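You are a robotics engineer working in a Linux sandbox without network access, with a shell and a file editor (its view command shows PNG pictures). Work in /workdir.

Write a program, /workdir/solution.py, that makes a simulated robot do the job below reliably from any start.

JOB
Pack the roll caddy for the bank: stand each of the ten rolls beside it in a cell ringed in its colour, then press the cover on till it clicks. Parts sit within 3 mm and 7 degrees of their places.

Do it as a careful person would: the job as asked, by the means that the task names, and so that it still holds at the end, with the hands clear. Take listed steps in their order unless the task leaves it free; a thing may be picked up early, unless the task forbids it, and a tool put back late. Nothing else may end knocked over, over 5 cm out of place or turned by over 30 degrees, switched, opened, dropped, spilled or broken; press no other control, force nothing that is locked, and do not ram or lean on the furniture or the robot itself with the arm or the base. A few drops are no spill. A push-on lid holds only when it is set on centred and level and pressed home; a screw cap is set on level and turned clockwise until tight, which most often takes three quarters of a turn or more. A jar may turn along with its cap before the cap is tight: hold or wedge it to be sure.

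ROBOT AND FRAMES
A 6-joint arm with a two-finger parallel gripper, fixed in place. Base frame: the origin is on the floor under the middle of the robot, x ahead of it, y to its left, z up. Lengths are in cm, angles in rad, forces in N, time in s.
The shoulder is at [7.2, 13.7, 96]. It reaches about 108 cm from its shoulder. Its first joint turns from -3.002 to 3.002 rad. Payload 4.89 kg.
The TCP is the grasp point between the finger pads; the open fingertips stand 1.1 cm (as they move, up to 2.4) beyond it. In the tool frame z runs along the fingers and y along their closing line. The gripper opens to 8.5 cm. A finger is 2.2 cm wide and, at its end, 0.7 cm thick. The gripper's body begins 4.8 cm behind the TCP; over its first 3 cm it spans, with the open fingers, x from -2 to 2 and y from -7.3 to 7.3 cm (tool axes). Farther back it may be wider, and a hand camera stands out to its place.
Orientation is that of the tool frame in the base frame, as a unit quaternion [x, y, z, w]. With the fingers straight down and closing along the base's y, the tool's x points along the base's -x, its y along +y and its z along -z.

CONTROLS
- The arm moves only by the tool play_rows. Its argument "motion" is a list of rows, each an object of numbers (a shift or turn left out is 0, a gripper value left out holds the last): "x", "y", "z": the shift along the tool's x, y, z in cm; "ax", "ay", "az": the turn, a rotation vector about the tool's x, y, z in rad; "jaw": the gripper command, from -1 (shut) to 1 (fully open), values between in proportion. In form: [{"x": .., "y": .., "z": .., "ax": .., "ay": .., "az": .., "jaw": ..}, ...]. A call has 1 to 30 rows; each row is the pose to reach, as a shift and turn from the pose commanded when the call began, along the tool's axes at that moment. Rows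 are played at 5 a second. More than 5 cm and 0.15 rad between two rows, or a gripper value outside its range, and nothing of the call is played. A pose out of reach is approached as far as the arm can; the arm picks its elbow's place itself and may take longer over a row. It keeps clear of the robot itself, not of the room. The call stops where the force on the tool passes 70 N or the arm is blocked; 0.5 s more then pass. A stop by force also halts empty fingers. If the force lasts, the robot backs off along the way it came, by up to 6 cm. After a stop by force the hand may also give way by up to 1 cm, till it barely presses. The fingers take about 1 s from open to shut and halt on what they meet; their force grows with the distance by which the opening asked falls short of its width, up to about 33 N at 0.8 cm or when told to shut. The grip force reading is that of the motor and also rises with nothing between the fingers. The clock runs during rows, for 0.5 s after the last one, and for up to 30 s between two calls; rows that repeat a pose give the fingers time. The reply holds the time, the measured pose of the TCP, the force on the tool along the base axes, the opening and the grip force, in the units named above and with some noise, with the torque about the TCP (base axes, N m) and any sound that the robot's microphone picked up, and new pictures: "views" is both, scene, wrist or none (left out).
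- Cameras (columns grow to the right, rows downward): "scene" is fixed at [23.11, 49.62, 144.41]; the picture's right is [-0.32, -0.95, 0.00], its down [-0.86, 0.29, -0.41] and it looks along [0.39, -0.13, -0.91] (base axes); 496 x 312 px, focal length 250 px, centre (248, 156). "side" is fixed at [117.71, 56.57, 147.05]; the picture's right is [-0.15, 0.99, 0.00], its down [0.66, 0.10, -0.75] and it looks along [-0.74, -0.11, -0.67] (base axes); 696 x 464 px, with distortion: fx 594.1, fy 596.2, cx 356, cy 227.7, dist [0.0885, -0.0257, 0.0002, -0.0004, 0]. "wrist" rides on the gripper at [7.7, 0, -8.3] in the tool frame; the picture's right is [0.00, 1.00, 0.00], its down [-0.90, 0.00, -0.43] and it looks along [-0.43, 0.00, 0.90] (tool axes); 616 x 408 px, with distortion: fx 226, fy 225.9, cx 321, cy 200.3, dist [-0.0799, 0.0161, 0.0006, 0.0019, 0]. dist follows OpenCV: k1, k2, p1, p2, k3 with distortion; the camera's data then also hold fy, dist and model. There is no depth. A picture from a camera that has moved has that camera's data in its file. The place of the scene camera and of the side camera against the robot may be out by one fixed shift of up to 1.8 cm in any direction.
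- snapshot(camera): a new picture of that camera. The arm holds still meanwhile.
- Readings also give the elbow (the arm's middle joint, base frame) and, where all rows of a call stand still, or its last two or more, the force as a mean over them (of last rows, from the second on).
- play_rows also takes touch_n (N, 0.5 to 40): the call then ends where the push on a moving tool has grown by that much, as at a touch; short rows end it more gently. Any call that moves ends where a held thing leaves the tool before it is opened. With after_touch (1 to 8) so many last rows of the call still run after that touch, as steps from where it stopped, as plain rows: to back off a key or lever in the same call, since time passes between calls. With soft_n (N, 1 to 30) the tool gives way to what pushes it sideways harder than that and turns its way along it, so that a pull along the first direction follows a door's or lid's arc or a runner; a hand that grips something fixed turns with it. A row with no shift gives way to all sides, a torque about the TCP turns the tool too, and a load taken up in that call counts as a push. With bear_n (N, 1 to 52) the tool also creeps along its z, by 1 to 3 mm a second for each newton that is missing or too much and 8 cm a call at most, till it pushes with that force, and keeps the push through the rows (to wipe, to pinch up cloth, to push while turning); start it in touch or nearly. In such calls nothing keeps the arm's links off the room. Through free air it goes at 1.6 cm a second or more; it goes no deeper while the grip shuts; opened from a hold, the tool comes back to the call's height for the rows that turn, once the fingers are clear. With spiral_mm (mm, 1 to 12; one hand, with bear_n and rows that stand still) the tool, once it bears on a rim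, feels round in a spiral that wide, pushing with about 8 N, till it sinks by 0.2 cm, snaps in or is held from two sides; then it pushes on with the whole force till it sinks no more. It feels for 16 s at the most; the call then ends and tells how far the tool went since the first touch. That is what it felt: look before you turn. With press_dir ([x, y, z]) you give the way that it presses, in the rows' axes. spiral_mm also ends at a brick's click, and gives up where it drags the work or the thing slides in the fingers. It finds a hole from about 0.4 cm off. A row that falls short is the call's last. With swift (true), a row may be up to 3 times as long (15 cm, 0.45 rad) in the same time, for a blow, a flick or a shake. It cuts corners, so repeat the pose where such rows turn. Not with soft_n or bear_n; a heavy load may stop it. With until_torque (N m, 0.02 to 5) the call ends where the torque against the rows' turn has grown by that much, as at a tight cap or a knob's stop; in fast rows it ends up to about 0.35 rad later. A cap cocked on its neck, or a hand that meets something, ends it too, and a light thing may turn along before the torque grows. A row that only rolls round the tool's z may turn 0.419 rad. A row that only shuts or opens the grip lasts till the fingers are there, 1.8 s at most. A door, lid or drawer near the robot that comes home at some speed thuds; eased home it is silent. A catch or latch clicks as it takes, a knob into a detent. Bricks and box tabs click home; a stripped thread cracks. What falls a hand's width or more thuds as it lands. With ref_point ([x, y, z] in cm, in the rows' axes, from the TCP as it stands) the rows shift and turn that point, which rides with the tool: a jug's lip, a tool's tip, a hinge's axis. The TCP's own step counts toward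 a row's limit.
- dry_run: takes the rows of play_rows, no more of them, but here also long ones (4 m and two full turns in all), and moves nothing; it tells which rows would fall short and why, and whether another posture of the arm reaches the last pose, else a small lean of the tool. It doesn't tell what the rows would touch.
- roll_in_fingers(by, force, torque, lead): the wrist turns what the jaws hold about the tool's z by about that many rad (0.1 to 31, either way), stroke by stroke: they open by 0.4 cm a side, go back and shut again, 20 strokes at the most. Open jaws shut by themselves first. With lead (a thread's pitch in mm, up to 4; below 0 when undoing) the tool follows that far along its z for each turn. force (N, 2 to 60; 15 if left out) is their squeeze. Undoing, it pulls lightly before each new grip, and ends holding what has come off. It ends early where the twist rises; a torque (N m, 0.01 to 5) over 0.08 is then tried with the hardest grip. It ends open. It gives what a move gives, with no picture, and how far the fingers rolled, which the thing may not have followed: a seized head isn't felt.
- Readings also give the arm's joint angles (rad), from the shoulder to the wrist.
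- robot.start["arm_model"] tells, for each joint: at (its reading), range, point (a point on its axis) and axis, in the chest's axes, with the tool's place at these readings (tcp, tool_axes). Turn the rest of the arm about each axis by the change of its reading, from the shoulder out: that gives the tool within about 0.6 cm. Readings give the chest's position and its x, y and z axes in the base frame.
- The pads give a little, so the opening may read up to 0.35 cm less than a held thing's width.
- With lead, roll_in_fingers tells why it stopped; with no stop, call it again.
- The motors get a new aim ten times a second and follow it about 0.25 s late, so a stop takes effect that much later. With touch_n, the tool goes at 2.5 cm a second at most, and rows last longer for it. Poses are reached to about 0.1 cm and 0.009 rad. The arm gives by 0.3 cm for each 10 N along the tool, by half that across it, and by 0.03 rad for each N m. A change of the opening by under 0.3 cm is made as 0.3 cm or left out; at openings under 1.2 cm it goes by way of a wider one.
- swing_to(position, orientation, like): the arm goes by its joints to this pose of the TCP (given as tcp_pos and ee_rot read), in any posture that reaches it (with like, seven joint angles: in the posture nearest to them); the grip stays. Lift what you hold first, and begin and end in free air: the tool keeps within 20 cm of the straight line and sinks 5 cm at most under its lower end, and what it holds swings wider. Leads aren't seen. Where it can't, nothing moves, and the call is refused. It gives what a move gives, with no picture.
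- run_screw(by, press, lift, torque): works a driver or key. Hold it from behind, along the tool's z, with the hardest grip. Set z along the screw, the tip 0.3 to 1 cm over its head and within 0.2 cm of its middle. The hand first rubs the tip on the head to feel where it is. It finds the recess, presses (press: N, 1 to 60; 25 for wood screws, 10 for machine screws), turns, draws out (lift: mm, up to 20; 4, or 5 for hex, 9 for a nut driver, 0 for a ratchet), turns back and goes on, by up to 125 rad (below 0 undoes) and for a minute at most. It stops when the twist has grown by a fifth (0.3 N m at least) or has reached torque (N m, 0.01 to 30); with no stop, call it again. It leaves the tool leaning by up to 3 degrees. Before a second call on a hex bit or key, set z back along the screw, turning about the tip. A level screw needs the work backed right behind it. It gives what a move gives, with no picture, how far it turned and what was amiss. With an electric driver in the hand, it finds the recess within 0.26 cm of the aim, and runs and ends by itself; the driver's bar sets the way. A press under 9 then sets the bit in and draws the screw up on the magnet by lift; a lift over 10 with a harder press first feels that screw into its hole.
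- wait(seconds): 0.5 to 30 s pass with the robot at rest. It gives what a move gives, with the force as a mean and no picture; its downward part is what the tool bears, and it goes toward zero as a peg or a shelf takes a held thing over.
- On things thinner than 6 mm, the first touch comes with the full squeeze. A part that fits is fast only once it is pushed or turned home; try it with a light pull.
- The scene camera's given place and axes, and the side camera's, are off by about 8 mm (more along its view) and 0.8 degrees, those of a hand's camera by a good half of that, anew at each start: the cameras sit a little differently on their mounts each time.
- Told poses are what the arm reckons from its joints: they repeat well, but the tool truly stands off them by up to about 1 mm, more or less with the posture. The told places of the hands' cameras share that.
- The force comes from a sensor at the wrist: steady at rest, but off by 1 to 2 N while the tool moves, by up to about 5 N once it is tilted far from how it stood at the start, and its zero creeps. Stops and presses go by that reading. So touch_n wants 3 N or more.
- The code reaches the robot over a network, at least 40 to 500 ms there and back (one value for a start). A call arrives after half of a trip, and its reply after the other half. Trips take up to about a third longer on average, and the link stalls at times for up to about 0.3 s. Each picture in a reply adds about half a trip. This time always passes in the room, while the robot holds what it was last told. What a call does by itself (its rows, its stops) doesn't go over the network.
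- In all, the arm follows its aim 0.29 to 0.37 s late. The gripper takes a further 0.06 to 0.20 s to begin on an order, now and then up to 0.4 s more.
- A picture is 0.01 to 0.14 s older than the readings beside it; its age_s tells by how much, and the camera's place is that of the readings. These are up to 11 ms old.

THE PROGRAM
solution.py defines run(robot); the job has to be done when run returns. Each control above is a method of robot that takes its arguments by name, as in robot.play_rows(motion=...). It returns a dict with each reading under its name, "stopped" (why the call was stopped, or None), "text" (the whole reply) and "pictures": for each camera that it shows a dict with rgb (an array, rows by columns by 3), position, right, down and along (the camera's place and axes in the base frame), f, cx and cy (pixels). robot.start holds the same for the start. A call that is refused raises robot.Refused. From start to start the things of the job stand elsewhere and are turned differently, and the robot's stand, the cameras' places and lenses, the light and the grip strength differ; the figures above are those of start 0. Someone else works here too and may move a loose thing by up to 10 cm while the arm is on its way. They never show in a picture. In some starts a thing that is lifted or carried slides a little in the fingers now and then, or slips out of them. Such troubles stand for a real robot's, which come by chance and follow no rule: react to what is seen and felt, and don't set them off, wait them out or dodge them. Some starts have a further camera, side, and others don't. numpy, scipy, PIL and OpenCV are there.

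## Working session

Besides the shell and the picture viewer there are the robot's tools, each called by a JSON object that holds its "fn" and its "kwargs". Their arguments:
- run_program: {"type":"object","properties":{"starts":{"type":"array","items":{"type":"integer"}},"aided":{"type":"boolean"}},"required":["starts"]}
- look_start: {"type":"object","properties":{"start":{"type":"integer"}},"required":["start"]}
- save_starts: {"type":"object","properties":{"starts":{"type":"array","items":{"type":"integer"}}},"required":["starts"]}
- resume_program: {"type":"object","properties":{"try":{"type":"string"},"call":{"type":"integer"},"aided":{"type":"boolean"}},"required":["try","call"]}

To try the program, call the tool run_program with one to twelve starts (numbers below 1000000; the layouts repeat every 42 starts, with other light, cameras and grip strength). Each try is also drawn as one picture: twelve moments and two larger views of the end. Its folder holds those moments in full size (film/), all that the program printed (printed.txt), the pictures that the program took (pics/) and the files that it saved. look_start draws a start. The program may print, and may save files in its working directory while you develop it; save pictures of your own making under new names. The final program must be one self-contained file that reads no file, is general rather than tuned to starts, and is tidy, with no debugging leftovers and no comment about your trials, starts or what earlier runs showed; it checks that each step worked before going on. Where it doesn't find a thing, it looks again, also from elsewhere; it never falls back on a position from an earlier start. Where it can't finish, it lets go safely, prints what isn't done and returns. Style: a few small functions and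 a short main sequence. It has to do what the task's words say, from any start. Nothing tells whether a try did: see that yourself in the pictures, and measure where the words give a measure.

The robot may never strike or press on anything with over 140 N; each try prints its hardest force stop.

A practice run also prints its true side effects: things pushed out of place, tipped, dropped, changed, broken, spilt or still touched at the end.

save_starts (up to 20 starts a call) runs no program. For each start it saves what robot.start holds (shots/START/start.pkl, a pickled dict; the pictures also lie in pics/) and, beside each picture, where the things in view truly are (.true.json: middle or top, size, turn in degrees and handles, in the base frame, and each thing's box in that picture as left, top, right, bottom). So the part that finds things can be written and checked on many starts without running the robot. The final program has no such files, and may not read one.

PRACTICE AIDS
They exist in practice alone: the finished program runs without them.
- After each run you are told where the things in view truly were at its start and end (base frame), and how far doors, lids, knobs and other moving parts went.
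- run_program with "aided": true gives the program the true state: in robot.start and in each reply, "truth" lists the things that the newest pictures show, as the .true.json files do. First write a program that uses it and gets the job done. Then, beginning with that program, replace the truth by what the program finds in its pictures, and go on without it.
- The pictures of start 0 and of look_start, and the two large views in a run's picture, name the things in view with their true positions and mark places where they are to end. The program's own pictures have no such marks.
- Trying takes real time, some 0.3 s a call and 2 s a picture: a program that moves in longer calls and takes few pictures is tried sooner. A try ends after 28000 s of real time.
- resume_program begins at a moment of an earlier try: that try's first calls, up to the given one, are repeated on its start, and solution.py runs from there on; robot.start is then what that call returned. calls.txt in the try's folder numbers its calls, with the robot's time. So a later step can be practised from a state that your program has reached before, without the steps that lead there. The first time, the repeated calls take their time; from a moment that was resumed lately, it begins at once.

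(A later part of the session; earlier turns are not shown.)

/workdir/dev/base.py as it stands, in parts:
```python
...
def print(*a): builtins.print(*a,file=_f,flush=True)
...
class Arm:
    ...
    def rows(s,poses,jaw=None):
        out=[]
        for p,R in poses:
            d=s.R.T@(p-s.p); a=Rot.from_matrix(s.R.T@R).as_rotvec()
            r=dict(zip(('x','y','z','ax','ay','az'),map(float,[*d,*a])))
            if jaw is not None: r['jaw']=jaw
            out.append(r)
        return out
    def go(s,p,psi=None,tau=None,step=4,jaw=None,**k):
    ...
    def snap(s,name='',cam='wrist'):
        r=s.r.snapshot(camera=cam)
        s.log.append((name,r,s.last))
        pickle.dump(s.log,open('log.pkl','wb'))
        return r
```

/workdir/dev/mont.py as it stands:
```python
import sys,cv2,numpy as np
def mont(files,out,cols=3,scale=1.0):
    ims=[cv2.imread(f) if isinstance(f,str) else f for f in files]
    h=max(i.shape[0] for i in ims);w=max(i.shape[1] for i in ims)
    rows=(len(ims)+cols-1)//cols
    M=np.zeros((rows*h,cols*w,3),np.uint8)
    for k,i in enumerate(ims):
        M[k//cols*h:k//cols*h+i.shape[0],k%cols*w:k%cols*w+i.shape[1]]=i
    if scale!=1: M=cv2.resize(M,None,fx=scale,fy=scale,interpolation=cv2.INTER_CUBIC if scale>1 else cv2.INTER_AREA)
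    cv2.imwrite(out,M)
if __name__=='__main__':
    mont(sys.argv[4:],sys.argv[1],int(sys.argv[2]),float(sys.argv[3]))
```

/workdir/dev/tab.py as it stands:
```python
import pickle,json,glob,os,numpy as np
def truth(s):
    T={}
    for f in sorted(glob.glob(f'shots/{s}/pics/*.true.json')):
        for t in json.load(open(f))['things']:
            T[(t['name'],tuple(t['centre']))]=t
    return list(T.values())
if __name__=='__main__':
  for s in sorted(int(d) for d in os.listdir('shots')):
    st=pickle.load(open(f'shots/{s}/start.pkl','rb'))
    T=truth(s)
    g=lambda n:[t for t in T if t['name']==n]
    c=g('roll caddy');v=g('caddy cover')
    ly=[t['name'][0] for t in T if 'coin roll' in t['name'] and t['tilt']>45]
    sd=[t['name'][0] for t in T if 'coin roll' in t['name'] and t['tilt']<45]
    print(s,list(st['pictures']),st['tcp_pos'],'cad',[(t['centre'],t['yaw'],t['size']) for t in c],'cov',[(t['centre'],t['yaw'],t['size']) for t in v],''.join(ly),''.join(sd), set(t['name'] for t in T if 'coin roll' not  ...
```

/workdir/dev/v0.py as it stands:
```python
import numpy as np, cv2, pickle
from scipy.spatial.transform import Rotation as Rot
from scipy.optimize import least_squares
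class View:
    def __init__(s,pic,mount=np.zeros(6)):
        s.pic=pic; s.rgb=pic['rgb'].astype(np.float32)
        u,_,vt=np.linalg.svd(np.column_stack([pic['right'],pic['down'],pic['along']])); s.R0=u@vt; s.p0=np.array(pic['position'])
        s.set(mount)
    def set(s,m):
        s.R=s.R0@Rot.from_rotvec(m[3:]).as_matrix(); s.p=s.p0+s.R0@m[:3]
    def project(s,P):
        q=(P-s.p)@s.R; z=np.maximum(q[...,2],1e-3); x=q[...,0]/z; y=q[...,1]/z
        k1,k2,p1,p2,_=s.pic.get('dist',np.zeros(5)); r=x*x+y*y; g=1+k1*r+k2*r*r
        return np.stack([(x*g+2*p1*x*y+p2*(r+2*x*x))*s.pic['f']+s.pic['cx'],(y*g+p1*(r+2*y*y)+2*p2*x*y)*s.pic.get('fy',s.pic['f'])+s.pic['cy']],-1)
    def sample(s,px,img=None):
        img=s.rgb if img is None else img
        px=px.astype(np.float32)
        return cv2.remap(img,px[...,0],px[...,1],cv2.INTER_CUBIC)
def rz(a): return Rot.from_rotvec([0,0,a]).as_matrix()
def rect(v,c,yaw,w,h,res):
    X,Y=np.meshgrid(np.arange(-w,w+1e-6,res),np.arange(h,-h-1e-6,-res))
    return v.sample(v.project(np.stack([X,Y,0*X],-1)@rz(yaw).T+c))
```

View /tmp/a.png

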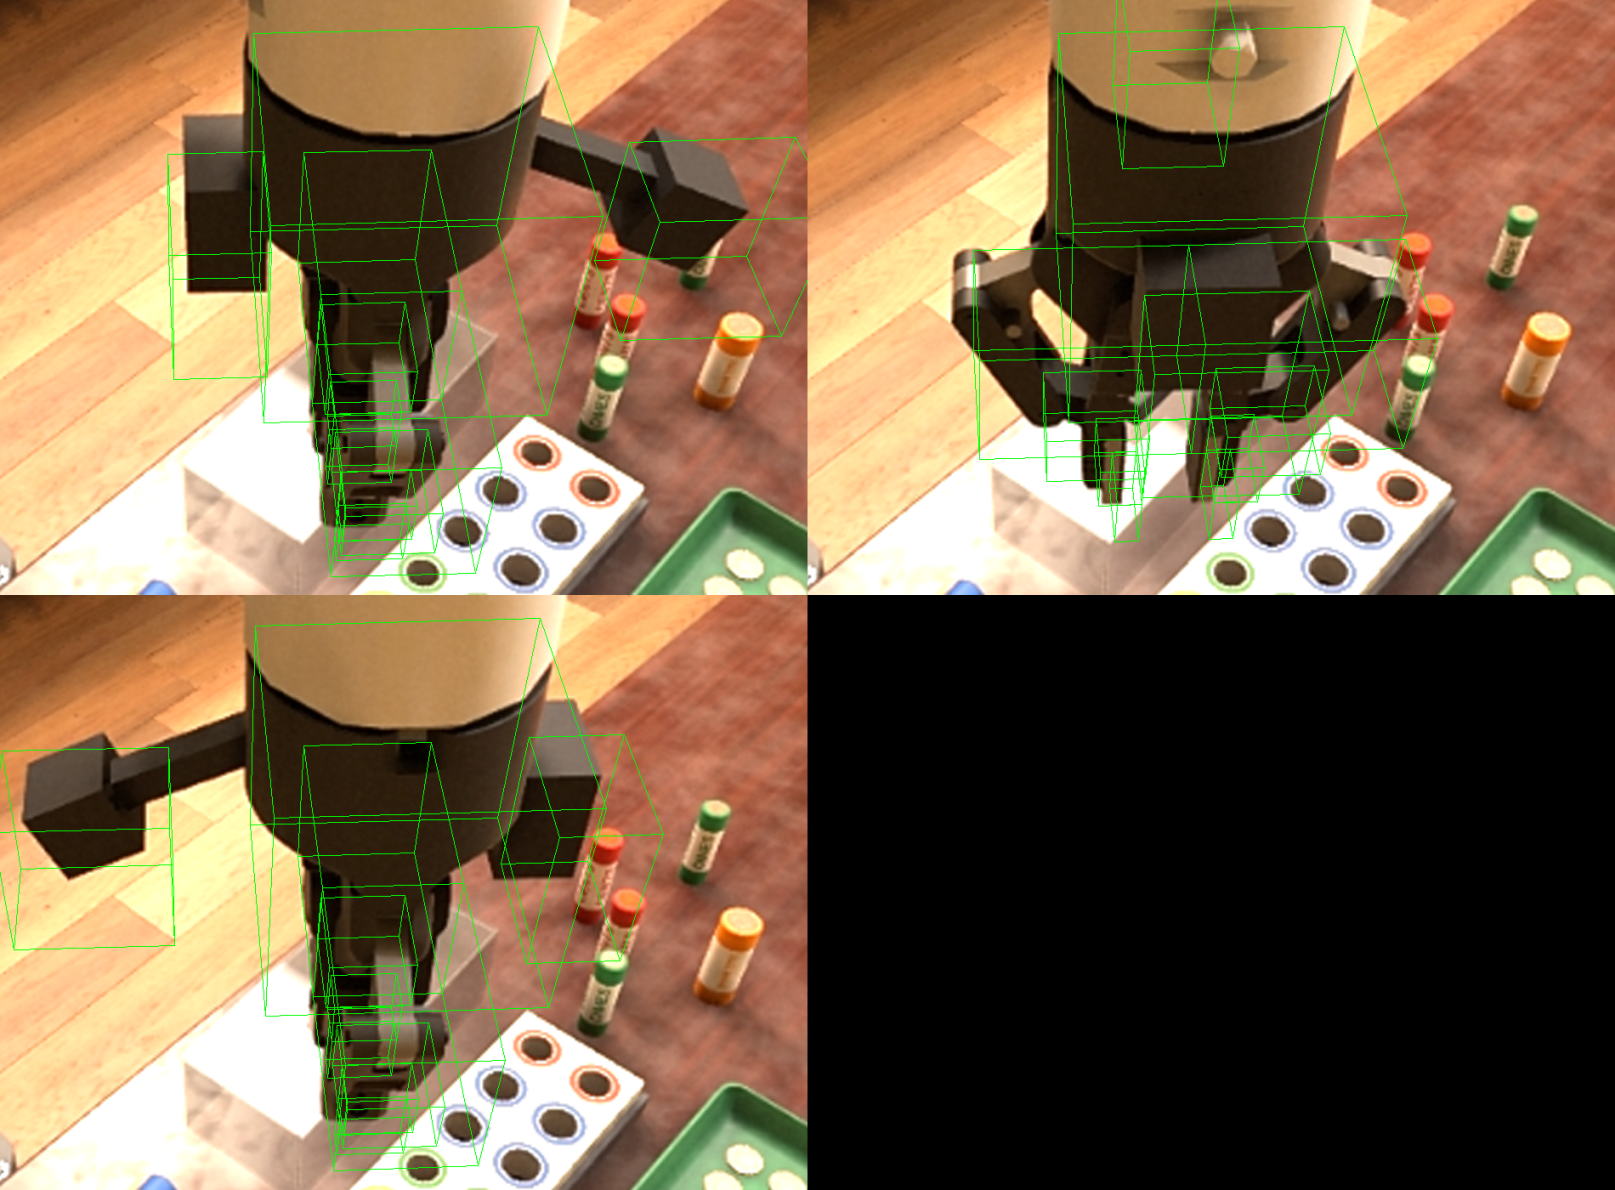

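```bash
cd /workdir; cat > dev/reach.py <<'E'
import sys; sys.path.insert(0,'dev')
import numpy as np
from tab import truth
UP=np.array([0,0,1.])
def frame(psi,tau):
    h=np.array([np.cos(psi),np.sin(psi),0])
    x=np.cos(tau)*h+np.sin(tau)*UP; z=np.sin(tau)*h-np.cos(tau)*UP
    return np.column_stack([x,np.cross(z,x),z])
def span(p,R):
    W=p-24.2*R[:,2]-[6,0,96]
    q1=np.arctan2(W[1],W[0])-np.arcsin(13.3/np.hypot(*W[:2])); L=np.array([-np.sin(q1),np.cos(q1),0])
    a=np.cross(L,R[:,2]); a/=np.linalg.norm(a)
    w=W+10*a-13.3*L
    return np.linalg.norm(w),np.arctan2(L@R[:,0],L@R[:,1]),w[2]+96
if __name__=='__main__':
  cnt={}
  for s in range(42):
    T=truth(s); o=''
    for tau in (60,50,45,-30,-20,0):
        o+=' |%d:'%tau
        for t in T:
            if t['name']=='blue coin roll':
                a=np.radians(t['yaw']+90); d=np.array([np.cos(a),np.sin(a),0])
                R=frame(a+np.pi if tau>0 else a,np.radians(tau))
                p=np.array(t['centre'])+d*(2.8 if tau else 0)-R[:,2]*1.7+UP*.4
                m=max(span(p,R)[0],span(p+UP*4,R)[0]); cnt[tau]=cnt.get(tau,0)+(m<80.8); o+=' %.0f'%m
    c=[t for t in T if t['name']=='roll caddy'][0]; a=np.radians(c['yaw']%180)
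    o+=' cover '+' '.join('%.1f'%span(np.r_[c['centre'][:2],93.5]-frame(a+k,np.radians(t))[:,2]*2,frame(a+k,np.radians(t)))[0] for k in (0,np.pi) for t in (0,15,25))
    if s in (0,1,2,3,6,9,11,18,20,41): print(s,o)
  print(cnt,42*4)
E
python3 dev/reach.py
```

```text
0  |60: 86 82 78 74 |50: 84 80 76 72 |45: 83 79 75 71 |-30: 81 77 73 69 |-20: 80 76 72 67 |0: 78 73 69 65 cover 81.5 80.6 80.0 81.5 82.5 83.2
1  |60: 71 67 63 59 |50: 69 65 61 57 |45: 68 64 60 56 |-30: 66 62 58 53 |-20: 65 60 56 52 |0: 63 58 54 50 cover 68.1 66.6 65.7 68.1 69.6 70.7
2  |60: 84 80 76 72 |50: 82 78 74 70 |45: 81 77 73 69 |-30: 79 75 71 66 |-20: 78 73 69 65 |0: 75 71 67 62 cover 79.9 79.4 79.2 79.9 80.4 80.9
3  |60: 90 87 83 80 |50: 88 84 80 77 |45: 86 83 79 76 |-30: 83 79 75 72 |-20: 81 77 73 69 |0: 76 72 68 64 cover 80.2 80.0 80.0 80.2 80.4 80.7
6  |60: 79 75 72 69 |50: 76 72 69 66 |45: 74 71 68 64 |-30: 71 67 64 60 |-20: 68 64 61 57 |0: 63 59 55 51 cover 65.9 66.4 66.9 65.9 65.6 65.4
9  |60: 91 87 83 80 |50: 89 85 81 77 |45: 88 84 80 76 |-30: 85 81 77 73 |-20: 83 79 75 71 |0: 79 75 71 67 cover 80.5 80.9 81.2 80.5 80.3 80.3
11  |60: 76 72 68 63 |50: 75 71 67 62 |45: 75 71 66 62 |-30: 75 70 66 61 |-20: 75 70 66 61 |0: 76 71 67 63 cover 82.3 81.0 80.2 82.3 83.8 84.7
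18  |60: 82 78 74 70 |50: 80 76 72 68 |45: 80 75 71 67 |-30: 78 74 70 65 |-20: 77 73 69 64 |0: 76 72 67 63 cover 81.7 80.3 79.5 81.7 83.1 84.1
20  |60: 90 86 82 79 |50: 87 83 80 76 |45: 86 82 79 75 |-30: 83 79 75 71 |-20: 81 77 73 69 |0: 77 73 69 65 cover 79.5 79.4 79.4 79.5 79.8 80.0
41  |60: 96 93 90 87 |50: 93 90 87 84 |45: 92 88 85 82 |-30: 88 84 81 77 |-20: 85 81 78 74 |0: 79 75 71 67 cover 79.1 79.5 79.9 79.1 78.8 78.6
{60: np.int64(133), 50: np.int64(145), 45: np.int64(148), -30: np.int64(158), -20: np.int64(162), 0: np.int64(166)} 168
```

```bash
cd /workdir; cat >> dev/base.py <<'E'
    def to(s,p,R=None,step=1.,jaw=None,**k):
        R=s.R if R is None else R
        n=int(np.linalg.norm(p-s.p)/step)+1; p0=s.p
        P=[(p0+(p-p0)*t,R) for t in np.arange(1,n+1)/n]
        s.last=s.r.play_rows(motion=s.rows(P+[P[-1]],jaw),**k)
        return s.last
    def settle(s,p,R):
        for i in range(6):
            if np.linalg.norm((s.p-p)[:2])<.03: break
            s.last=s.r.play_rows(motion=s.rows([(p+UP*.4,R),(p,R),(p,R)]))
        print('  settle',i,np.round(s.p-p,2))
    def jaw(s,w):
        s.last=s.r.play_rows(motion=[{'jaw':max(-1,w/4.25-1)}]); print('  jaw',w,s.last['opening'],s.last['grasp_force'],s.last['contact_force'],np.round(s.p,2))
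    def say(s,n): print('  ',n,np.round(s.p,2),s.last['stopped'],s.last['contact_force'],s.last['opening'],[l for l in s.last['text'].split('\n') if l.split(':')[0] not in ('clock','tcp_pos','ee_rot','contact_force','ft_torque','opening','grasp_force','joint angles','elbow','chest position','chest axes') and 'joints allow' not in l])
    def true(s,name,near):
        r=s.snap(name); T=[t for t in r['truth'] if t['name']==name]
        if not T: print('   not seen'); return
        t=min(T,key=lambda t:np.linalg.norm(t['centre']-near)); print('   true',t['centre'],t['yaw'],t['tilt'],'in hand',np.round(s.R.T@(t['centre']-s.p),2)); return t
E
cat dev/base.py > solution.py; cat >> solution.py <<'E'
def run(robot):
    T=robot.start['truth']; rad=np.radians
    g=lambda n:[t for t in T if t['name']==n]
    c=np.array(g('roll caddy')[0]['centre']); cy=rad(g('roll caddy')[0]['yaw']); c[2]=79.6
    cell=lambda i,j:c+Rot.from_rotvec([0,0,cy]).apply([(i-2)*4.1,(j-.5)*4.2,0])
    a=Arm(robot)
    def insert(name,hold,h,L,psi,tau,offs):
        R=frame(psi,tau); o=R@hold
        a.go(h-o+UP*(L/2+6),psi,tau); a.true(name,a.p+o)
        for off in offs:
            q=h-o+UP*(L/2+.4)+np.r_[off,0]
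            a.to(q,R); a.settle(q,R)
            a.to(q-UP*1.4,R,step=.2,touch_n=4); a.say('down %s depth %.2f'%(off,q[2]-.4-a.p[2]))
            if off is not offs[-1]:
                a.to(a.p+UP*2); a.true(name,a.p+o)
        if a.last['stopped']:
            a.last=robot.play_rows(motion=[{}]*3,bear_n=5,spiral_mm=4,press_dir=list(map(float,a.R.T@-UP))); a.say('spiral'); a.true(name,a.p+o)
        a.to(a.p-UP*3,step=.3,touch_n=5); a.say('bottom depth %.2f'%(q[2]-.4-a.p[2])); a.true(name,a.p+o)
        a.jaw(3.3); a.to(a.p+UP*6); a.true(name,h)
    t=g('green coin roll')[1]; p=np.array(t['centre']); psi,tau=rad(150),rad(0); R=frame(psi,tau)
    q=p+UP*(3.45+.4)
    a.go(q+UP*6,psi,tau,jaw=-.1); a.to(q,R,touch_n=4); a.say('at'); a.true(t['name'],p); a.jaw(0); hold=a.R.T@(p-a.p); a.true(t['name'],p)
    a.to(a.p+UP*10)
    insert(t['name'],hold,cell(3,0),6.9,psi,tau,[(0,0),(.1,0),(.15,0),(.2,0),(-.15,0),(0,.15),(0,-.15),(0,.3)])
    for k,(tp,offs) in enumerate([(60,[(0,0),(.15,0),(-.15,0),(0,.15),(0,-.15),(.2,.2)]),(50,[(0,0),(-.2,-.2)])]):
        t=g('blue coin roll')[k]; p=np.array(t['centre']); y=rad(t['yaw']+90); d=np.array([np.cos(y),np.sin(y),0])
        psi,tau=y+np.pi,rad(tp); R=frame(psi,tau)
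        q=p+d*2.7-R@[-1.1,0,2.4]-UP*.55
        a.go(a.p+UP*5); a.go(q+UP*16,psi,tau,jaw=-.15); a.to(q+UP*3,R,step=3); a.true(t['name'],p);  a.to(q,R,touch_n=4); a.say('at'); a.true(t['name'],p); a.jaw(0); hold=a.R.T@(p-a.p); a.true(t['name'],p)
        a.to(a.p+UP*4); a.true(t['name'],p); a.to(a.p+UP*15,step=3)
        insert(t['name'],hold,cell(1,1-k),8,rad(235),tau-np.pi/2,offs)
    t=g('caddy cover')[0]; p=np.array(t['centre']); p[2]=84.1; psi,tau=rad(t['yaw']+180),rad(25); R=frame(psi,tau)
    q=p-R@[0,0,1.4]+UP*.55
    a.go(a.p+UP*5); a.go(q+UP*8,psi,tau,jaw=0); a.true(t['name'],p); a.to(q,R,touch_n=4); a.say('at'); a.true(t['name'],p); a.jaw(0); p[2]=76; hold=a.R.T@(p-a.p); a.true(t['name'],p)
    a.to(a.p+UP*9.5); a.say('lift'); psi=cy+np.pi; R=frame(psi,tau); o=R@hold
    a.go(c-o+UP*5.9,psi,tau); a.true(t['name'],p)
    for off in [(0,0),(.15,.15),(.25,.25),(.15,-.15),(.25,-.25),(0,0)]:
        q=c-o+UP*.5+np.r_[off,0]; a.to(q,R); a.settle(q,R); 
        a.to(q-UP*2.5,R,step=.2,touch_n=4); a.say('down %s depth %.2f'%(off,q[2]-.5-a.p[2])); a.true(t['name'],p); a.to(a.p+UP*2)
    a.to(q-UP*2.5,R,step=.2,touch_n=4)
    for i in range(5):
        a.to(a.p-UP*.3,step=.1); a.say('press depth %.2f'%(q[2]-.5-a.p[2]))
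        if a.last['contact_force'][2]>30: break
    a.true(t['name'],p); a.to(a.p+UP*.8); a.say('pull');a.to(a.p+UP*.3); a.say('pull'); a.jaw(4); a.to(a.p+UP*10,step=3); a.true(t['name'],p)
E
```

```text
(no output)
```

{"fn": "run_program", "kwargs": {"starts": [1], "aided": true}}

```text
start 1: the program ran to its end; ended at 337 s after 222 calls; force stops 0; side effects: none; picture: runs/008_start1/film.png
truly, at the start (base frame, cm): roll caddy middle [44.4, 64.4, 77.8], turned -44.0 degrees; red coin roll middle [21.9, 75.8, 79.9], turned -16.0 degrees; red coin roll middle [28.0, 75.7, 79.9], turned -19.0 degrees; blue coin roll middle [56.9, 52.2, 77.5], turned -130.0 degrees; blue coin roll middle [54.1, 48.9, 77.5], turned -130.0 degrees; blue coin roll middle [51.3, 45.5, 77.5], turned -130.0 degrees; blue coin roll middle [48.4, 42.1, 77.5], turned -130.0 degrees; green coin roll middle [18.1, 84.5, 79.4], turned -57.0 degrees; green coin roll middle [32.5, 73.8, 79.4], turned 29.0 degrees; orange coin roll middle [19.7, 63.1, 79.6], turned 99.0 degrees; orange coin roll middle [29.7, 82.9, 79.6], turned -55.0 degrees; caddy cover middle [34.8, 56.3, 80.6], turned -41.0 degrees; roll rest middle [52.7, 47.2, 76.4], turned -40.0 degrees; nickel middle [47.6, 76.8, 76.5], turned 55.0 degrees; nickel middle [45.7, 78.7, 76.5], turned 5.0 degrees; nickel middle [43.8, 80.6, 76.5], turned -45.0 degrees
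truly, at the end (base frame, cm): roll caddy middle [44.4, 64.4, 77.8], turned -44.0 degrees; red coin roll middle [21.9, 75.8, 79.9], turned -16.0 degrees; red coin roll middle [28.0, 75.7, 79.9], turned -19.0 degrees; blue coin roll middle [43.0, 68.7, 80.8], turned 55.0 degrees; blue coin roll middle [40.0, 65.7, 80.8], turned 55.0 degrees; blue coin roll middle [51.3, 45.5, 77.5], turned -129.0 degrees; blue coin roll middle [48.4, 42.1, 77.5], turned -129.0 degrees; green coin roll middle [18.1, 84.5, 79.4], turned -57.0 degrees; green coin roll middle [45.9, 60.0, 80.2], turned 29.0 degrees; orange coin roll middle [19.7, 63.1, 79.6], turned 99.0 degrees; orange coin roll middle [29.7, 82.9, 79.6], turned -55.0 degrees; caddy cover middle [44.4, 64.4, 82.8], turned -44.0 degrees; nickel middle [47.6, 76.8, 76.5], turned 55.0 degrees; index card middle [57.6, 66.1, 76.0], turned -45.0 degrees; tube cap middle [59.0, 81.0, 84.3], turned -45.0 degrees; nickel middle [45.7, 78.7, 76.5], turned 5.0 degrees
```

```bash
cd /workdir; d=$(ls -d runs/*_start1 | tail -1); grep -v '^go' $d/out.txt | cut -c1-330
```

```text
   at [32.5  73.8  83.27] None [0.1, 0.0, 0.9] 3.83 []
   true [32.5, 73.8, 79.4] 29.0 0 in hand [0.   0.01 3.87]
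  jaw 0 1.93 42.9 [0.0, -0.1, 0.8] [32.5  73.81 83.3 ]
   true [32.5, 73.8, 79.5] 29.0 0 in hand [-0.  -0.   3.8]
   true [45.9, 60.1, 89.1] 29.0 0 in hand [0.03 0.03 3.86]
  settle 5 [-0.03 -0.03  0.01]
   down (0, 0) depth 1.02 [45.98 60.01 85.93] None [0.1, -0.5, -0.5] 1.93 []
   true [46.0, 60.0, 84.1] 29.0 0 in hand [-0.05 -0.04  3.85]
  settle 0 [-0.01 -0.    0.07]
   down (0.1, 0) depth 1.09 [45.96 60.05 85.86] None [0.1, 0.1, -0.5] 1.93 []
   true [46.0, 60.1, 84.1] 29.0 0 in hand [-0.02  0.06  3.78]
  settle 3 [-0.02 -0.   -0.03]
   down (0.15, 0) depth 0.20 [45.99 60.05 86.75] stopped in row 6: the force on the tool changed by as much as was asked; the commanded pose now lies on the row's line, as far along as the tool got [-1.3, -0.2, 0.5] 1.93 ["stopped in row 6: the force on the tool changed by as much as was asked; the commanded pose now lies on the
   true [46.0, 60.0, 84.9] 30.0 0 in hand [ 0.02 -0.01  3.88]
  settle 4 [0.   0.01 0.01]
   down (0.2, 0) depth 0.16 [46.09 60.04 86.79] stopped in row 6: the force on the tool changed by as much as was asked; the commanded pose now lies on the row's line, as far along as the tool got [-0.4, -0.8, 0.5] 1.93 ["stopped in row 6: the force on the tool changed by as much as was asked; the commanded pose now lies on the 
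   true [46.1, 60.0, 85.0] 29.0 0 in hand [-0.06  0.02  3.79]
  settle 5 [ 0.   -0.   -0.02]
   down (-0.15, 0) depth 0.91 [45.77 60.01 86.04] None [-0.2, 0.0, -0.7] 1.93 []
   true [45.8, 60.0, 84.1] 29.0 0 in hand [-0.03  0.01  3.85]
  settle 0 [-0.02 -0.01  0.03]
   down (0, 0.15) depth 0.15 [45.93 60.18 86.8 ] stopped in row 6: the force on the tool changed by as much as was asked; the commanded pose now lies on the row's line, as far along as the tool got [-0.1, -0.5, 0.1] 1.93 ["stopped in row 6: the force on the tool changed by as much as was asked; the commanded pose now lies on the
   true [45.8, 60.2, 85.0] 29.0 0 in hand [-0.   -0.03  3.82]
  settle 2 [ 0.   -0.01 -0.  ]
   down (0, -0.15) depth 0.24 [45.91 59.94 86.71] stopped in row 6: the force on the tool changed by as much as was asked; the commanded pose now lies on the row's line, as far along as the tool got [-0.6, 1.1, -0.7] 1.93 ["stopped in row 6: the force on the tool changed by as much as was asked; the commanded pose now lies on th
   true [45.9, 59.9, 84.9] 29.0 0 in hand [-0.    0.04  3.85]
  settle 1 [-0.01 -0.01  0.03]
   down (0, 0.3) depth 0.07 [45.9  60.34 86.88] stopped in row 6: the force on the tool changed by as much as was asked; the commanded pose now lies on the row's line, as far along as the tool got [-0.5, -0.5, 0.4] 1.93 ["stopped in row 6: the force on the tool changed by as much as was asked; the commanded pose now lies on the 
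   spiral [45.92 60.06 84.05] stopped in row 3: it sank and bears again, or is held from two sides; the commanded pose is now the measured one [-0.4, 0.0, 0.9] 1.93 ['mean force: [-0.5, -0.29, 2.21]', 'the tool went since the first touch: [0.01, -0.28, -2.8]', 'stopped in row 3: it sank and bears again, or is held from two sides
   true [45.9, 60.0, 80.2] 29.0 0 in hand [-0.01 -0.06  3.85]
   bottom depth 2.90 [45.92 60.06 84.05] stopped in row 3: the force on the tool changed by as much as was asked; the commanded pose now lies on the row's line, as far along as the tool got [-0.3, 0.0, 1.3] 1.93 ["stopped in row 3: the force on the tool changed by as much as was asked; the commanded pose now lies on the row's li
   true [45.9, 60.0, 80.2] 29.0 0 in hand [-0.01 -0.06  3.85]
  jaw 3.3 3.31 0.1 [-0.6, 0.0, 0.7] [45.91 60.06 84.05]
   true [45.9, 60.0, 80.2] 29.0 0 in hand [-0.   -0.08  9.85]
   true [56.9, 52.2, 77.5] -130.0 90 in hand [-1.94  0.01  5.88]
   at [60.18 49.48 79.08] None [1.1, 0.4, 0.2] 3.6 []
   true [56.9, 52.2, 77.5] -130.0 90 in hand [ 0.76 -0.01  4.48]
  jaw 0 2.2 42.6 [1.3, 0.8, 0.8] [60.18 49.48 79.09]
   true [56.9, 52.2, 77.5] 54.0 90 in hand [ 0.76 -0.02  4.48]
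   true [56.9, 52.2, 81.5] 110.0 90 in hand [ 0.78 -0.01  4.46]
   true [43.0, 68.8, 89.5] 55.0 0 in hand [0.73 0.01 4.56]
  settle 1 [0.01 0.   0.01]
   down (0, 0) depth 1.04 [41.97 67.46 86.82] None [0.7, 0.2, -2.6] 2.2 []
   true [42.8, 68.7, 84.6] 56.0 0 in hand [0.76 0.01 4.46]
  settle 4 [-0.02 -0.01  0.04]
   down (0.15, 0) depth 1.00 [42.15 67.5  86.86] None [0.5, -0.1, -2.9] 2.2 []
   true [43.0, 68.8, 84.5] 55.0 0 in hand [0.8  0.04 4.52]
  settle 4 [ 0.02 -0.01 -0.02]
   down (-0.15, 0) depth 0.99 [41.86 67.49 86.87] None [3.4, -1.5, -1.6] 2.2 []
   true [42.7, 68.8, 84.5] 55.0 0 in hand [0.77 0.05 4.55]
  settle 5 [-0.03  0.03 -0.05]
   down (0, 0.15) depth 0.13 [41.98 67.57 87.73] stopped in row 5: the force on the tool changed by as much as was asked; the commanded pose now lies on the row's line, as far along as the tool got [0.9, -0.3, -3.0] 2.2 ["stopped in row 5: the force on the tool changed by as much as was asked; the commanded pose now lies on the 
   true [42.9, 68.9, 85.5] 55.0 0 in hand [0.77 0.02 4.53]
  settle 0 [ 0.  0. -0.]
   down (0, -0.15) depth 1.06 [42.   67.36 86.8 ] None [1.1, -0.2, -2.4] 2.2 []
   true [42.9, 68.6, 84.5] 55.0 1 in hand [ 0.76 -0.03  4.54]
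  settle 3 [-0.01  0.01  0.01]
   down (0.2, 0.2) depth -0.02 [42.1  67.65 87.88] stopped in row 6: the force on the tool changed by as much as was asked; the commanded pose now lies on the row's line, as far along as the tool got [0.7, 0.4, -0.1] 2.2 ["stopped in row 6: the force on the tool changed by as much as was asked; the commanded pose now lies on the
   spiral [42.   67.52 85.15] stopped in row 3: it sank and bears again, or is held from two sides; the commanded pose is now the measured one [1.0, 0.3, -0.6] 2.2 ['mean force: [0.88, -0.17, -0.11]', 'the tool went since the first touch: [-0.11, -0.15, -2.74]', 'stopped in row 3: it sank and bears again, or is held from two sid
   true [42.9, 68.7, 80.8] 55.0 1 in hand [ 0.8  -0.01  4.53]
   bottom depth 2.71 [42.   67.51 85.15] stopped in row 3: the force on the tool changed by as much as was asked; the commanded pose now lies on the row's line, as far along as the tool got [1.0, 0.4, -0.3] 2.2 ["stopped in row 3: the force on the tool changed by as much as was asked; the commanded pose now lies on the row's lin
   true [42.9, 68.7, 80.8] 55.0 1 in hand [ 0.8  -0.01  4.53]
  jaw 3.3 3.37 0.0 [0.7, 0.1, -0.7] [42.   67.51 85.15]
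   true [42.9, 68.7, 80.8] 55.0 0 in hand [3.7  0.09 9.76]
   true [54.1, 48.9, 77.5] -129.0 90 in hand [-1.24  0.    5.93]
   at [57.01 46.44 79.34] None [1.4, 0.3, 0.7] 3.64 []
   true [54.1, 48.9, 77.5] -129.0 90 in hand [1.01 0.01 4.11]
  jaw 0 2.2 42.5 [1.4, 0.3, 0.8] [57.01 46.43 79.35]
   true [54.1, 48.9, 77.5] -129.0 90 in hand [1.01 0.03 4.12]
   true [54.0, 48.9, 81.5] -65.0 90 in hand [ 1.   -0.03  4.15]
   true [40.0, 65.7, 89.6] 55.0 1 in hand [0.99 0.   4.1 ]
  settle 0 [0.01 0.   0.01]
   down (0, 0) depth 0.99 [38.96 64.21 86.41] None [0.9, 0.3, -2.5] 2.2 []
   true [40.1, 65.8, 84.6] 55.0 1 in hand [ 0.99 -0.03  4.15]
  settle 3 [-0.02  0.   -0.  ]
   down (-0.2, -0.2) depth 0.00 [38.74 64.   87.4 ] stopped in row 5: the force on the tool changed by as much as was asked; the commanded pose now lies on the row's line, as far along as the tool got [1.1, 0.4, -0.1] 2.2 ["stopped in row 5: the force on the tool changed by as much as was asked; the commanded pose now lies on th
   spiral [38.92 64.28 84.62] stopped in row 3: it sank and bears again, or is held from two sides; the commanded pose is now the measured one [0.8, -0.1, -0.1] 2.2 ['mean force: [1.05, 0.14, 1.19]', 'the tool went since the first touch: [0.2, 0.31, -2.79]', 'stopped in row 3: it sank and bears again, or is held from two sides; 
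   true [40.0, 65.8, 80.8] 55.0 0 in hand [1.   0.04 4.13]
   bottom depth 2.79 [38.91 64.26 84.61] stopped in row 3: the force on the tool changed by as much as was asked; the commanded pose now lies on the row's line, as far along as the tool got [0.7, 0.0, 0.0] 2.2 ["stopped in row 3: the force on the tool changed by as much as was asked; the commanded pose now lies on the row's line
   true [40.0, 65.7, 80.8] 55.0 0 in hand [ 1.05 -0.02  4.08]
  jaw 3.3 3.37 0.0 [0.5, 0.1, -0.8] [38.91 64.26 84.61]
   true [40.0, 65.7, 80.8] 55.0 0 in hand [4.89 0.03 8.68]
   true [34.8, 56.3, 80.6] -41.0 0 in hand [-5.06 -0.05 12.32]
   at [35.25 55.86 85.89] None [0.0, 0.1, 0.1] 4.25 []
   true [34.8, 56.3, 80.6] -41.0 0 in hand [-1.66  0.06  5.06]
  jaw 0 1.8 42.8 [-0.3, 0.1, 0.7] [35.25 55.87 85.9 ]
   true [34.8, 56.3, 80.6] -41.0 0 in hand [-1.67  0.04  5.07]
   lift [35.24 55.91 95.45] None [0.0, -0.3, -2.2] 1.8 []
   true [44.4, 64.4, 90.0] -44.0 0 in hand [-1.65  0.03  5.06]
  settle 5 [ 0.01  0.02 -0.03]
   down (0, 0) depth -0.03 [44.8  63.95 89.53] stopped in row 5: the force on the tool changed by as much as was asked; the commanded pose now lies on the row's line, as far along as the tool got [0.3, -0.1, -2.0] 1.8 ["stopped in row 5: the force on the tool changed by as much as was asked; the commanded pose now lies on the ro
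   true [44.3, 64.4, 84.2] -44.0 0 in hand [-1.66 -0.01  5.11]
  settle 1 [-0.01  0.02  0.  ]
   down (0.15, 0.15) depth -0.01 [44.95 64.11 89.51] stopped in row 5: the force on the tool changed by as much as was asked; the commanded pose now lies on the row's line, as far along as the tool got [0.5, -0.1, -1.4] 1.8 ["stopped in row 5: the force on the tool changed by as much as was asked; the commanded pose now lies on 
   true [44.5, 64.6, 84.2] -44.0 0 in hand [-1.65  0.05  5.09]
  settle 3 [ 0.   -0.   -0.06]
   down (0.25, 0.25) depth 0.03 [45.07 64.22 89.47] stopped in row 6: the force on the tool changed by as much as was asked; the commanded pose now lies on the row's line, as far along as the tool got [0.3, 0.5, -1.3] 1.8 ["stopped in row 6: the force on the tool changed by as much as was asked; the commanded pose now lies on th
   true [44.6, 64.6, 84.2] -44.0 0 in hand [-1.69 -0.04  5.03]
  settle 2 [-0.01 -0.    0.01]
   down (0.15, -0.15) depth 0.03 [44.94 63.77 89.47] stopped in row 6: the force on the tool changed by as much as was asked; the commanded pose now lies on the row's line, as far along as the tool got [0.6, -0.4, 0.4] 1.8 ["stopped in row 6: the force on the tool changed by as much as was asked; the commanded pose now lies on t
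   true [44.5, 64.2, 84.2] -44.0 0 in hand [-1.69 -0.    5.03]
  settle 0 [0.01 0.01 0.  ]
   down (0.25, -0.25) depth 0.07 [45.06 63.71 89.43] stopped in row 6: the force on the tool changed by as much as was asked; the commanded pose now lies on the row's line, as far along as the tool got [0.1, 0.1, -1.0] 1.8 ["stopped in row 6: the force on the tool changed by as much as was asked; the commanded pose now lies on t
   true [44.6, 64.2, 84.1] -44.0 0 in hand [-1.68  0.03  5.1 ]
  settle 5 [-0.02 -0.01  0.01]
   down (0, 0) depth 0.04 [44.85 63.91 89.46] stopped in row 6: the force on the tool changed by as much as was asked; the commanded pose now lies on the row's line, as far along as the tool got [0.2, 0.0, -2.3] 1.8 ["stopped in row 6: the force on the tool changed by as much as was asked; the commanded pose now lies on the row'
   true [44.4, 64.4, 84.2] -44.0 0 in hand [-1.64  0.03  5.04]
   press depth 1.27 [44.87 63.97 88.23] None [-0.2, -0.3, 4.2] 1.8 []
   press depth 1.28 [44.9  63.97 88.22] None [-1.1, -0.4, 10.0] 1.8 []
   press depth 1.32 [44.91 63.95 88.18] None [-1.5, -0.9, 16.0] 1.8 []
   press depth 1.40 [44.89 63.95 88.1 ] None [-3.5, -1.3, 20.5] 1.8 ['heard: snap']
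   press depth 1.41 [44.89 63.94 88.09] None [-2.8, -0.6, 26.2] 1.8 []
   true [44.4, 64.4, 82.8] -44.0 0 in hand [-1.65 -0.03  5.07]
   pull [44.89 63.94 88.09] None [0.9, 2.4, 9.7] 1.8 []
   pull [44.89 63.94 88.09] None [1.8, 2.5, 5.8] 1.8 []
  jaw 4 4.03 0.0 [0.3, -0.2, -0.3] [44.89 63.94 88.09]
   true [44.4, 64.4, 82.8] -44.0 0 in hand [-5.87 -0.09 13.83]
```

```bash
cd /workdir; python3 - <<'E'
import pickle,cv2,sys,numpy as np
sys.path.insert(0,'dev')
from mont import mont
L=pickle.load(open('runs/008_start1/log.pkl','rb'))
print([(i,n[:5],round(l['tcp_pos'][2])) for i,(n,r,l) in enumerate(L)][::3],len(L))
ims=[r['pictures']['wrist']['rgb'][...,::-1] for n,r,l in L]
cv=[i for i,(n,r,l) in enumerate(L) if n=='caddy cover']
bl=[i for i,(n,r,l) in enumerate(L) if n[:4]=='blue']
mont([ims[i] for i in (0,2,3,bl[0],bl[4],bl[5],cv[0],cv[3],cv[4])],'/tmp/a.png',3)
E
```

```text
[(0, 'green', 83), (3, 'green', 88), (6, 'green', 89), (9, 'green', 89), (12, 'green', 90), (15, 'blue ', 79), (18, 'blue ', 89), (21, 'blue ', 90), (24, 'blue ', 85), (27, 'blue ', 79), (30, 'blue ', 93), (33, 'blue ', 85), (36, 'caddy', 86), (39, 'caddy', 90), (42, 'caddy', 89), (45, 'caddy', 88)] 47
```

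View /tmp/a.png

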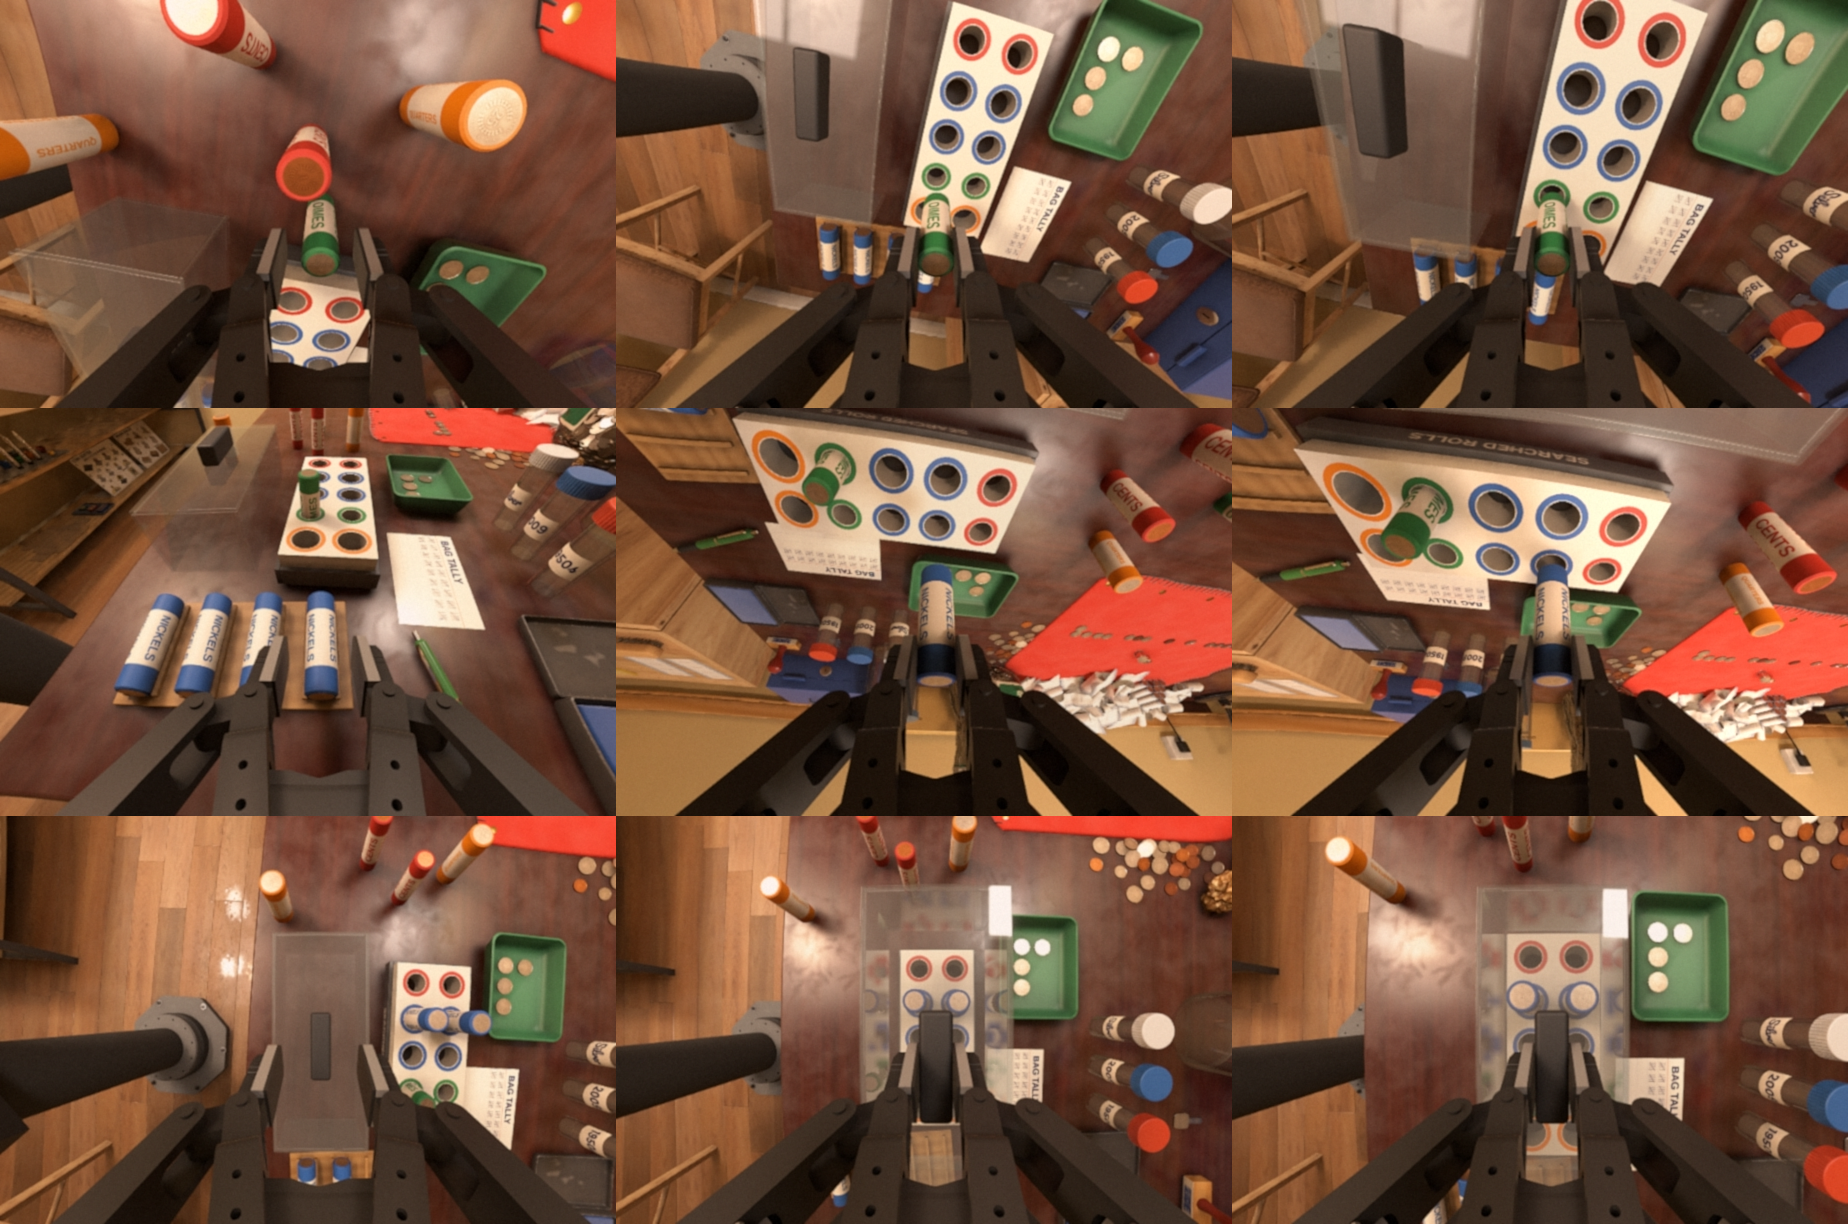

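```bash
cd /workdir; cat > dev/col.py <<'E'
import sys; sys.path.insert(0,'dev')
from v0 import *
from mont import mont
cal=pickle.load(open('dev/cal0.pkl','rb'))
S={}
for s in cal:
    if s==5: continue
    L=pickle.load(open(f'runs/006_start{s}/log.pkl','rb')); m,x=cal[s]
    for n,r,l in L[1:]:
        v=View(r['pictures']['wrist'],m)
        S.setdefault('bg',[]).append(v.rgb[:240:5,::5].reshape(-1,3))
        for t in r['truth']:
            if 'coin roll' not in t['name']: continue
            c=np.array(t['centre']); a=np.radians(t['yaw']+90); d=np.array([np.cos(a),np.sin(a),0]) if t['tilt']>45 else np.array([0,0,1.])
            e=v.p-c; cosv=abs(e@d)/np.linalg.norm(e); e-=d*(e@d); e/=np.linalg.norm(e); f=np.cross(d,e); rad=t['size'][0]/2; Ln=t['size'][2]
            if cosv>.9: continue
            for k,hs in ((t['name'].split()[0],(.36,.4,.44)),('label',(-.1,0,.1,.2))):
                P=np.array([c+d*h*Ln+rad*(np.cos(b)*e+np.sin(b)*f) for h in hs for b in (-.6,0,.6)]); px=v.project(P)
                if (px>5).all() and (px[:,0]<610).all() and (px[:,1]<228).all(): S.setdefault(k,[]).append(v.sample(px[None])[0])
S={k:np.clip(np.concatenate(a),0,255) for k,a in S.items()}
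ims=[]
for k,a in S.items():
    h=cv2.cvtColor((a/255).astype(np.float32)[None],cv2.COLOR_RGB2HSV)[0]; h[:,0]=(h[:,0]+60)%360-60
    print(k,len(a),*[n+str(np.round(np.percentile(h[:,i],[2,10,50,90,98]),2)) for i,n in enumerate('HSV')])
im=np.full((600,1500,3),255,np.uint8)
for k in ['bg','label','red','orange','green','blue']:
    a=S[k][::10 if k=='bg' else 1]; h=cv2.cvtColor((a/255).astype(np.float32)[None],cv2.COLOR_RGB2HSV)[0]; h[:,0]=(h[:,0]+30)%360-30
    col={'bg':(190,190,190),'label':(200,0,200),'red':(0,0,255),'orange':(0,160,255),'green':(0,150,0),'blue':(255,0,0)}[k]
    for H,Sa,V in h:
        X=(H+30)*10 if H<50 else 800+(H-50)*3
        cv2.circle(im,(int(X),int(599-Sa*599)),1,col,-1)
cv2.imwrite('/tmp/a.png',im)
E
python3 dev/col.py
```

```text
bg 589248 H[  6.7   12.79  22.29  32.18 210.  ] S[0.07 0.23 0.49 0.66 0.76] V[0.17 0.3  0.52 0.88 1.  ]
red 729 H[ 5.92  6.49  7.34  8.87 10.15] S[0.77 0.84 0.88 0.92 0.96] V[0.34 0.4  0.56 0.78 0.84]
label 4716 H[ 7.08 18.43 27.24 44.62 60.  ] S[0.02 0.11 0.37 0.56 0.68] V[0.33 0.43 0.68 0.99 1.  ]
blue 1116 H[215.04 216.01 218.09 221.83 234.81] S[0.28 0.45 0.55 0.6  0.62] V[0.26 0.36 0.56 0.69 0.81]
green 567 H[ 76.67  89.35 104.99 116.08 121.93] S[0.41 0.48 0.54 0.63 0.7 ] V[0.17 0.2  0.3  0.44 0.5 ]
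orange 612 H[21.32 22.64 24.71 26.56 27.72] S[0.72 0.84 0.94 0.98 1.  ] V[0.42 0.47 0.67 0.91 0.96]
```

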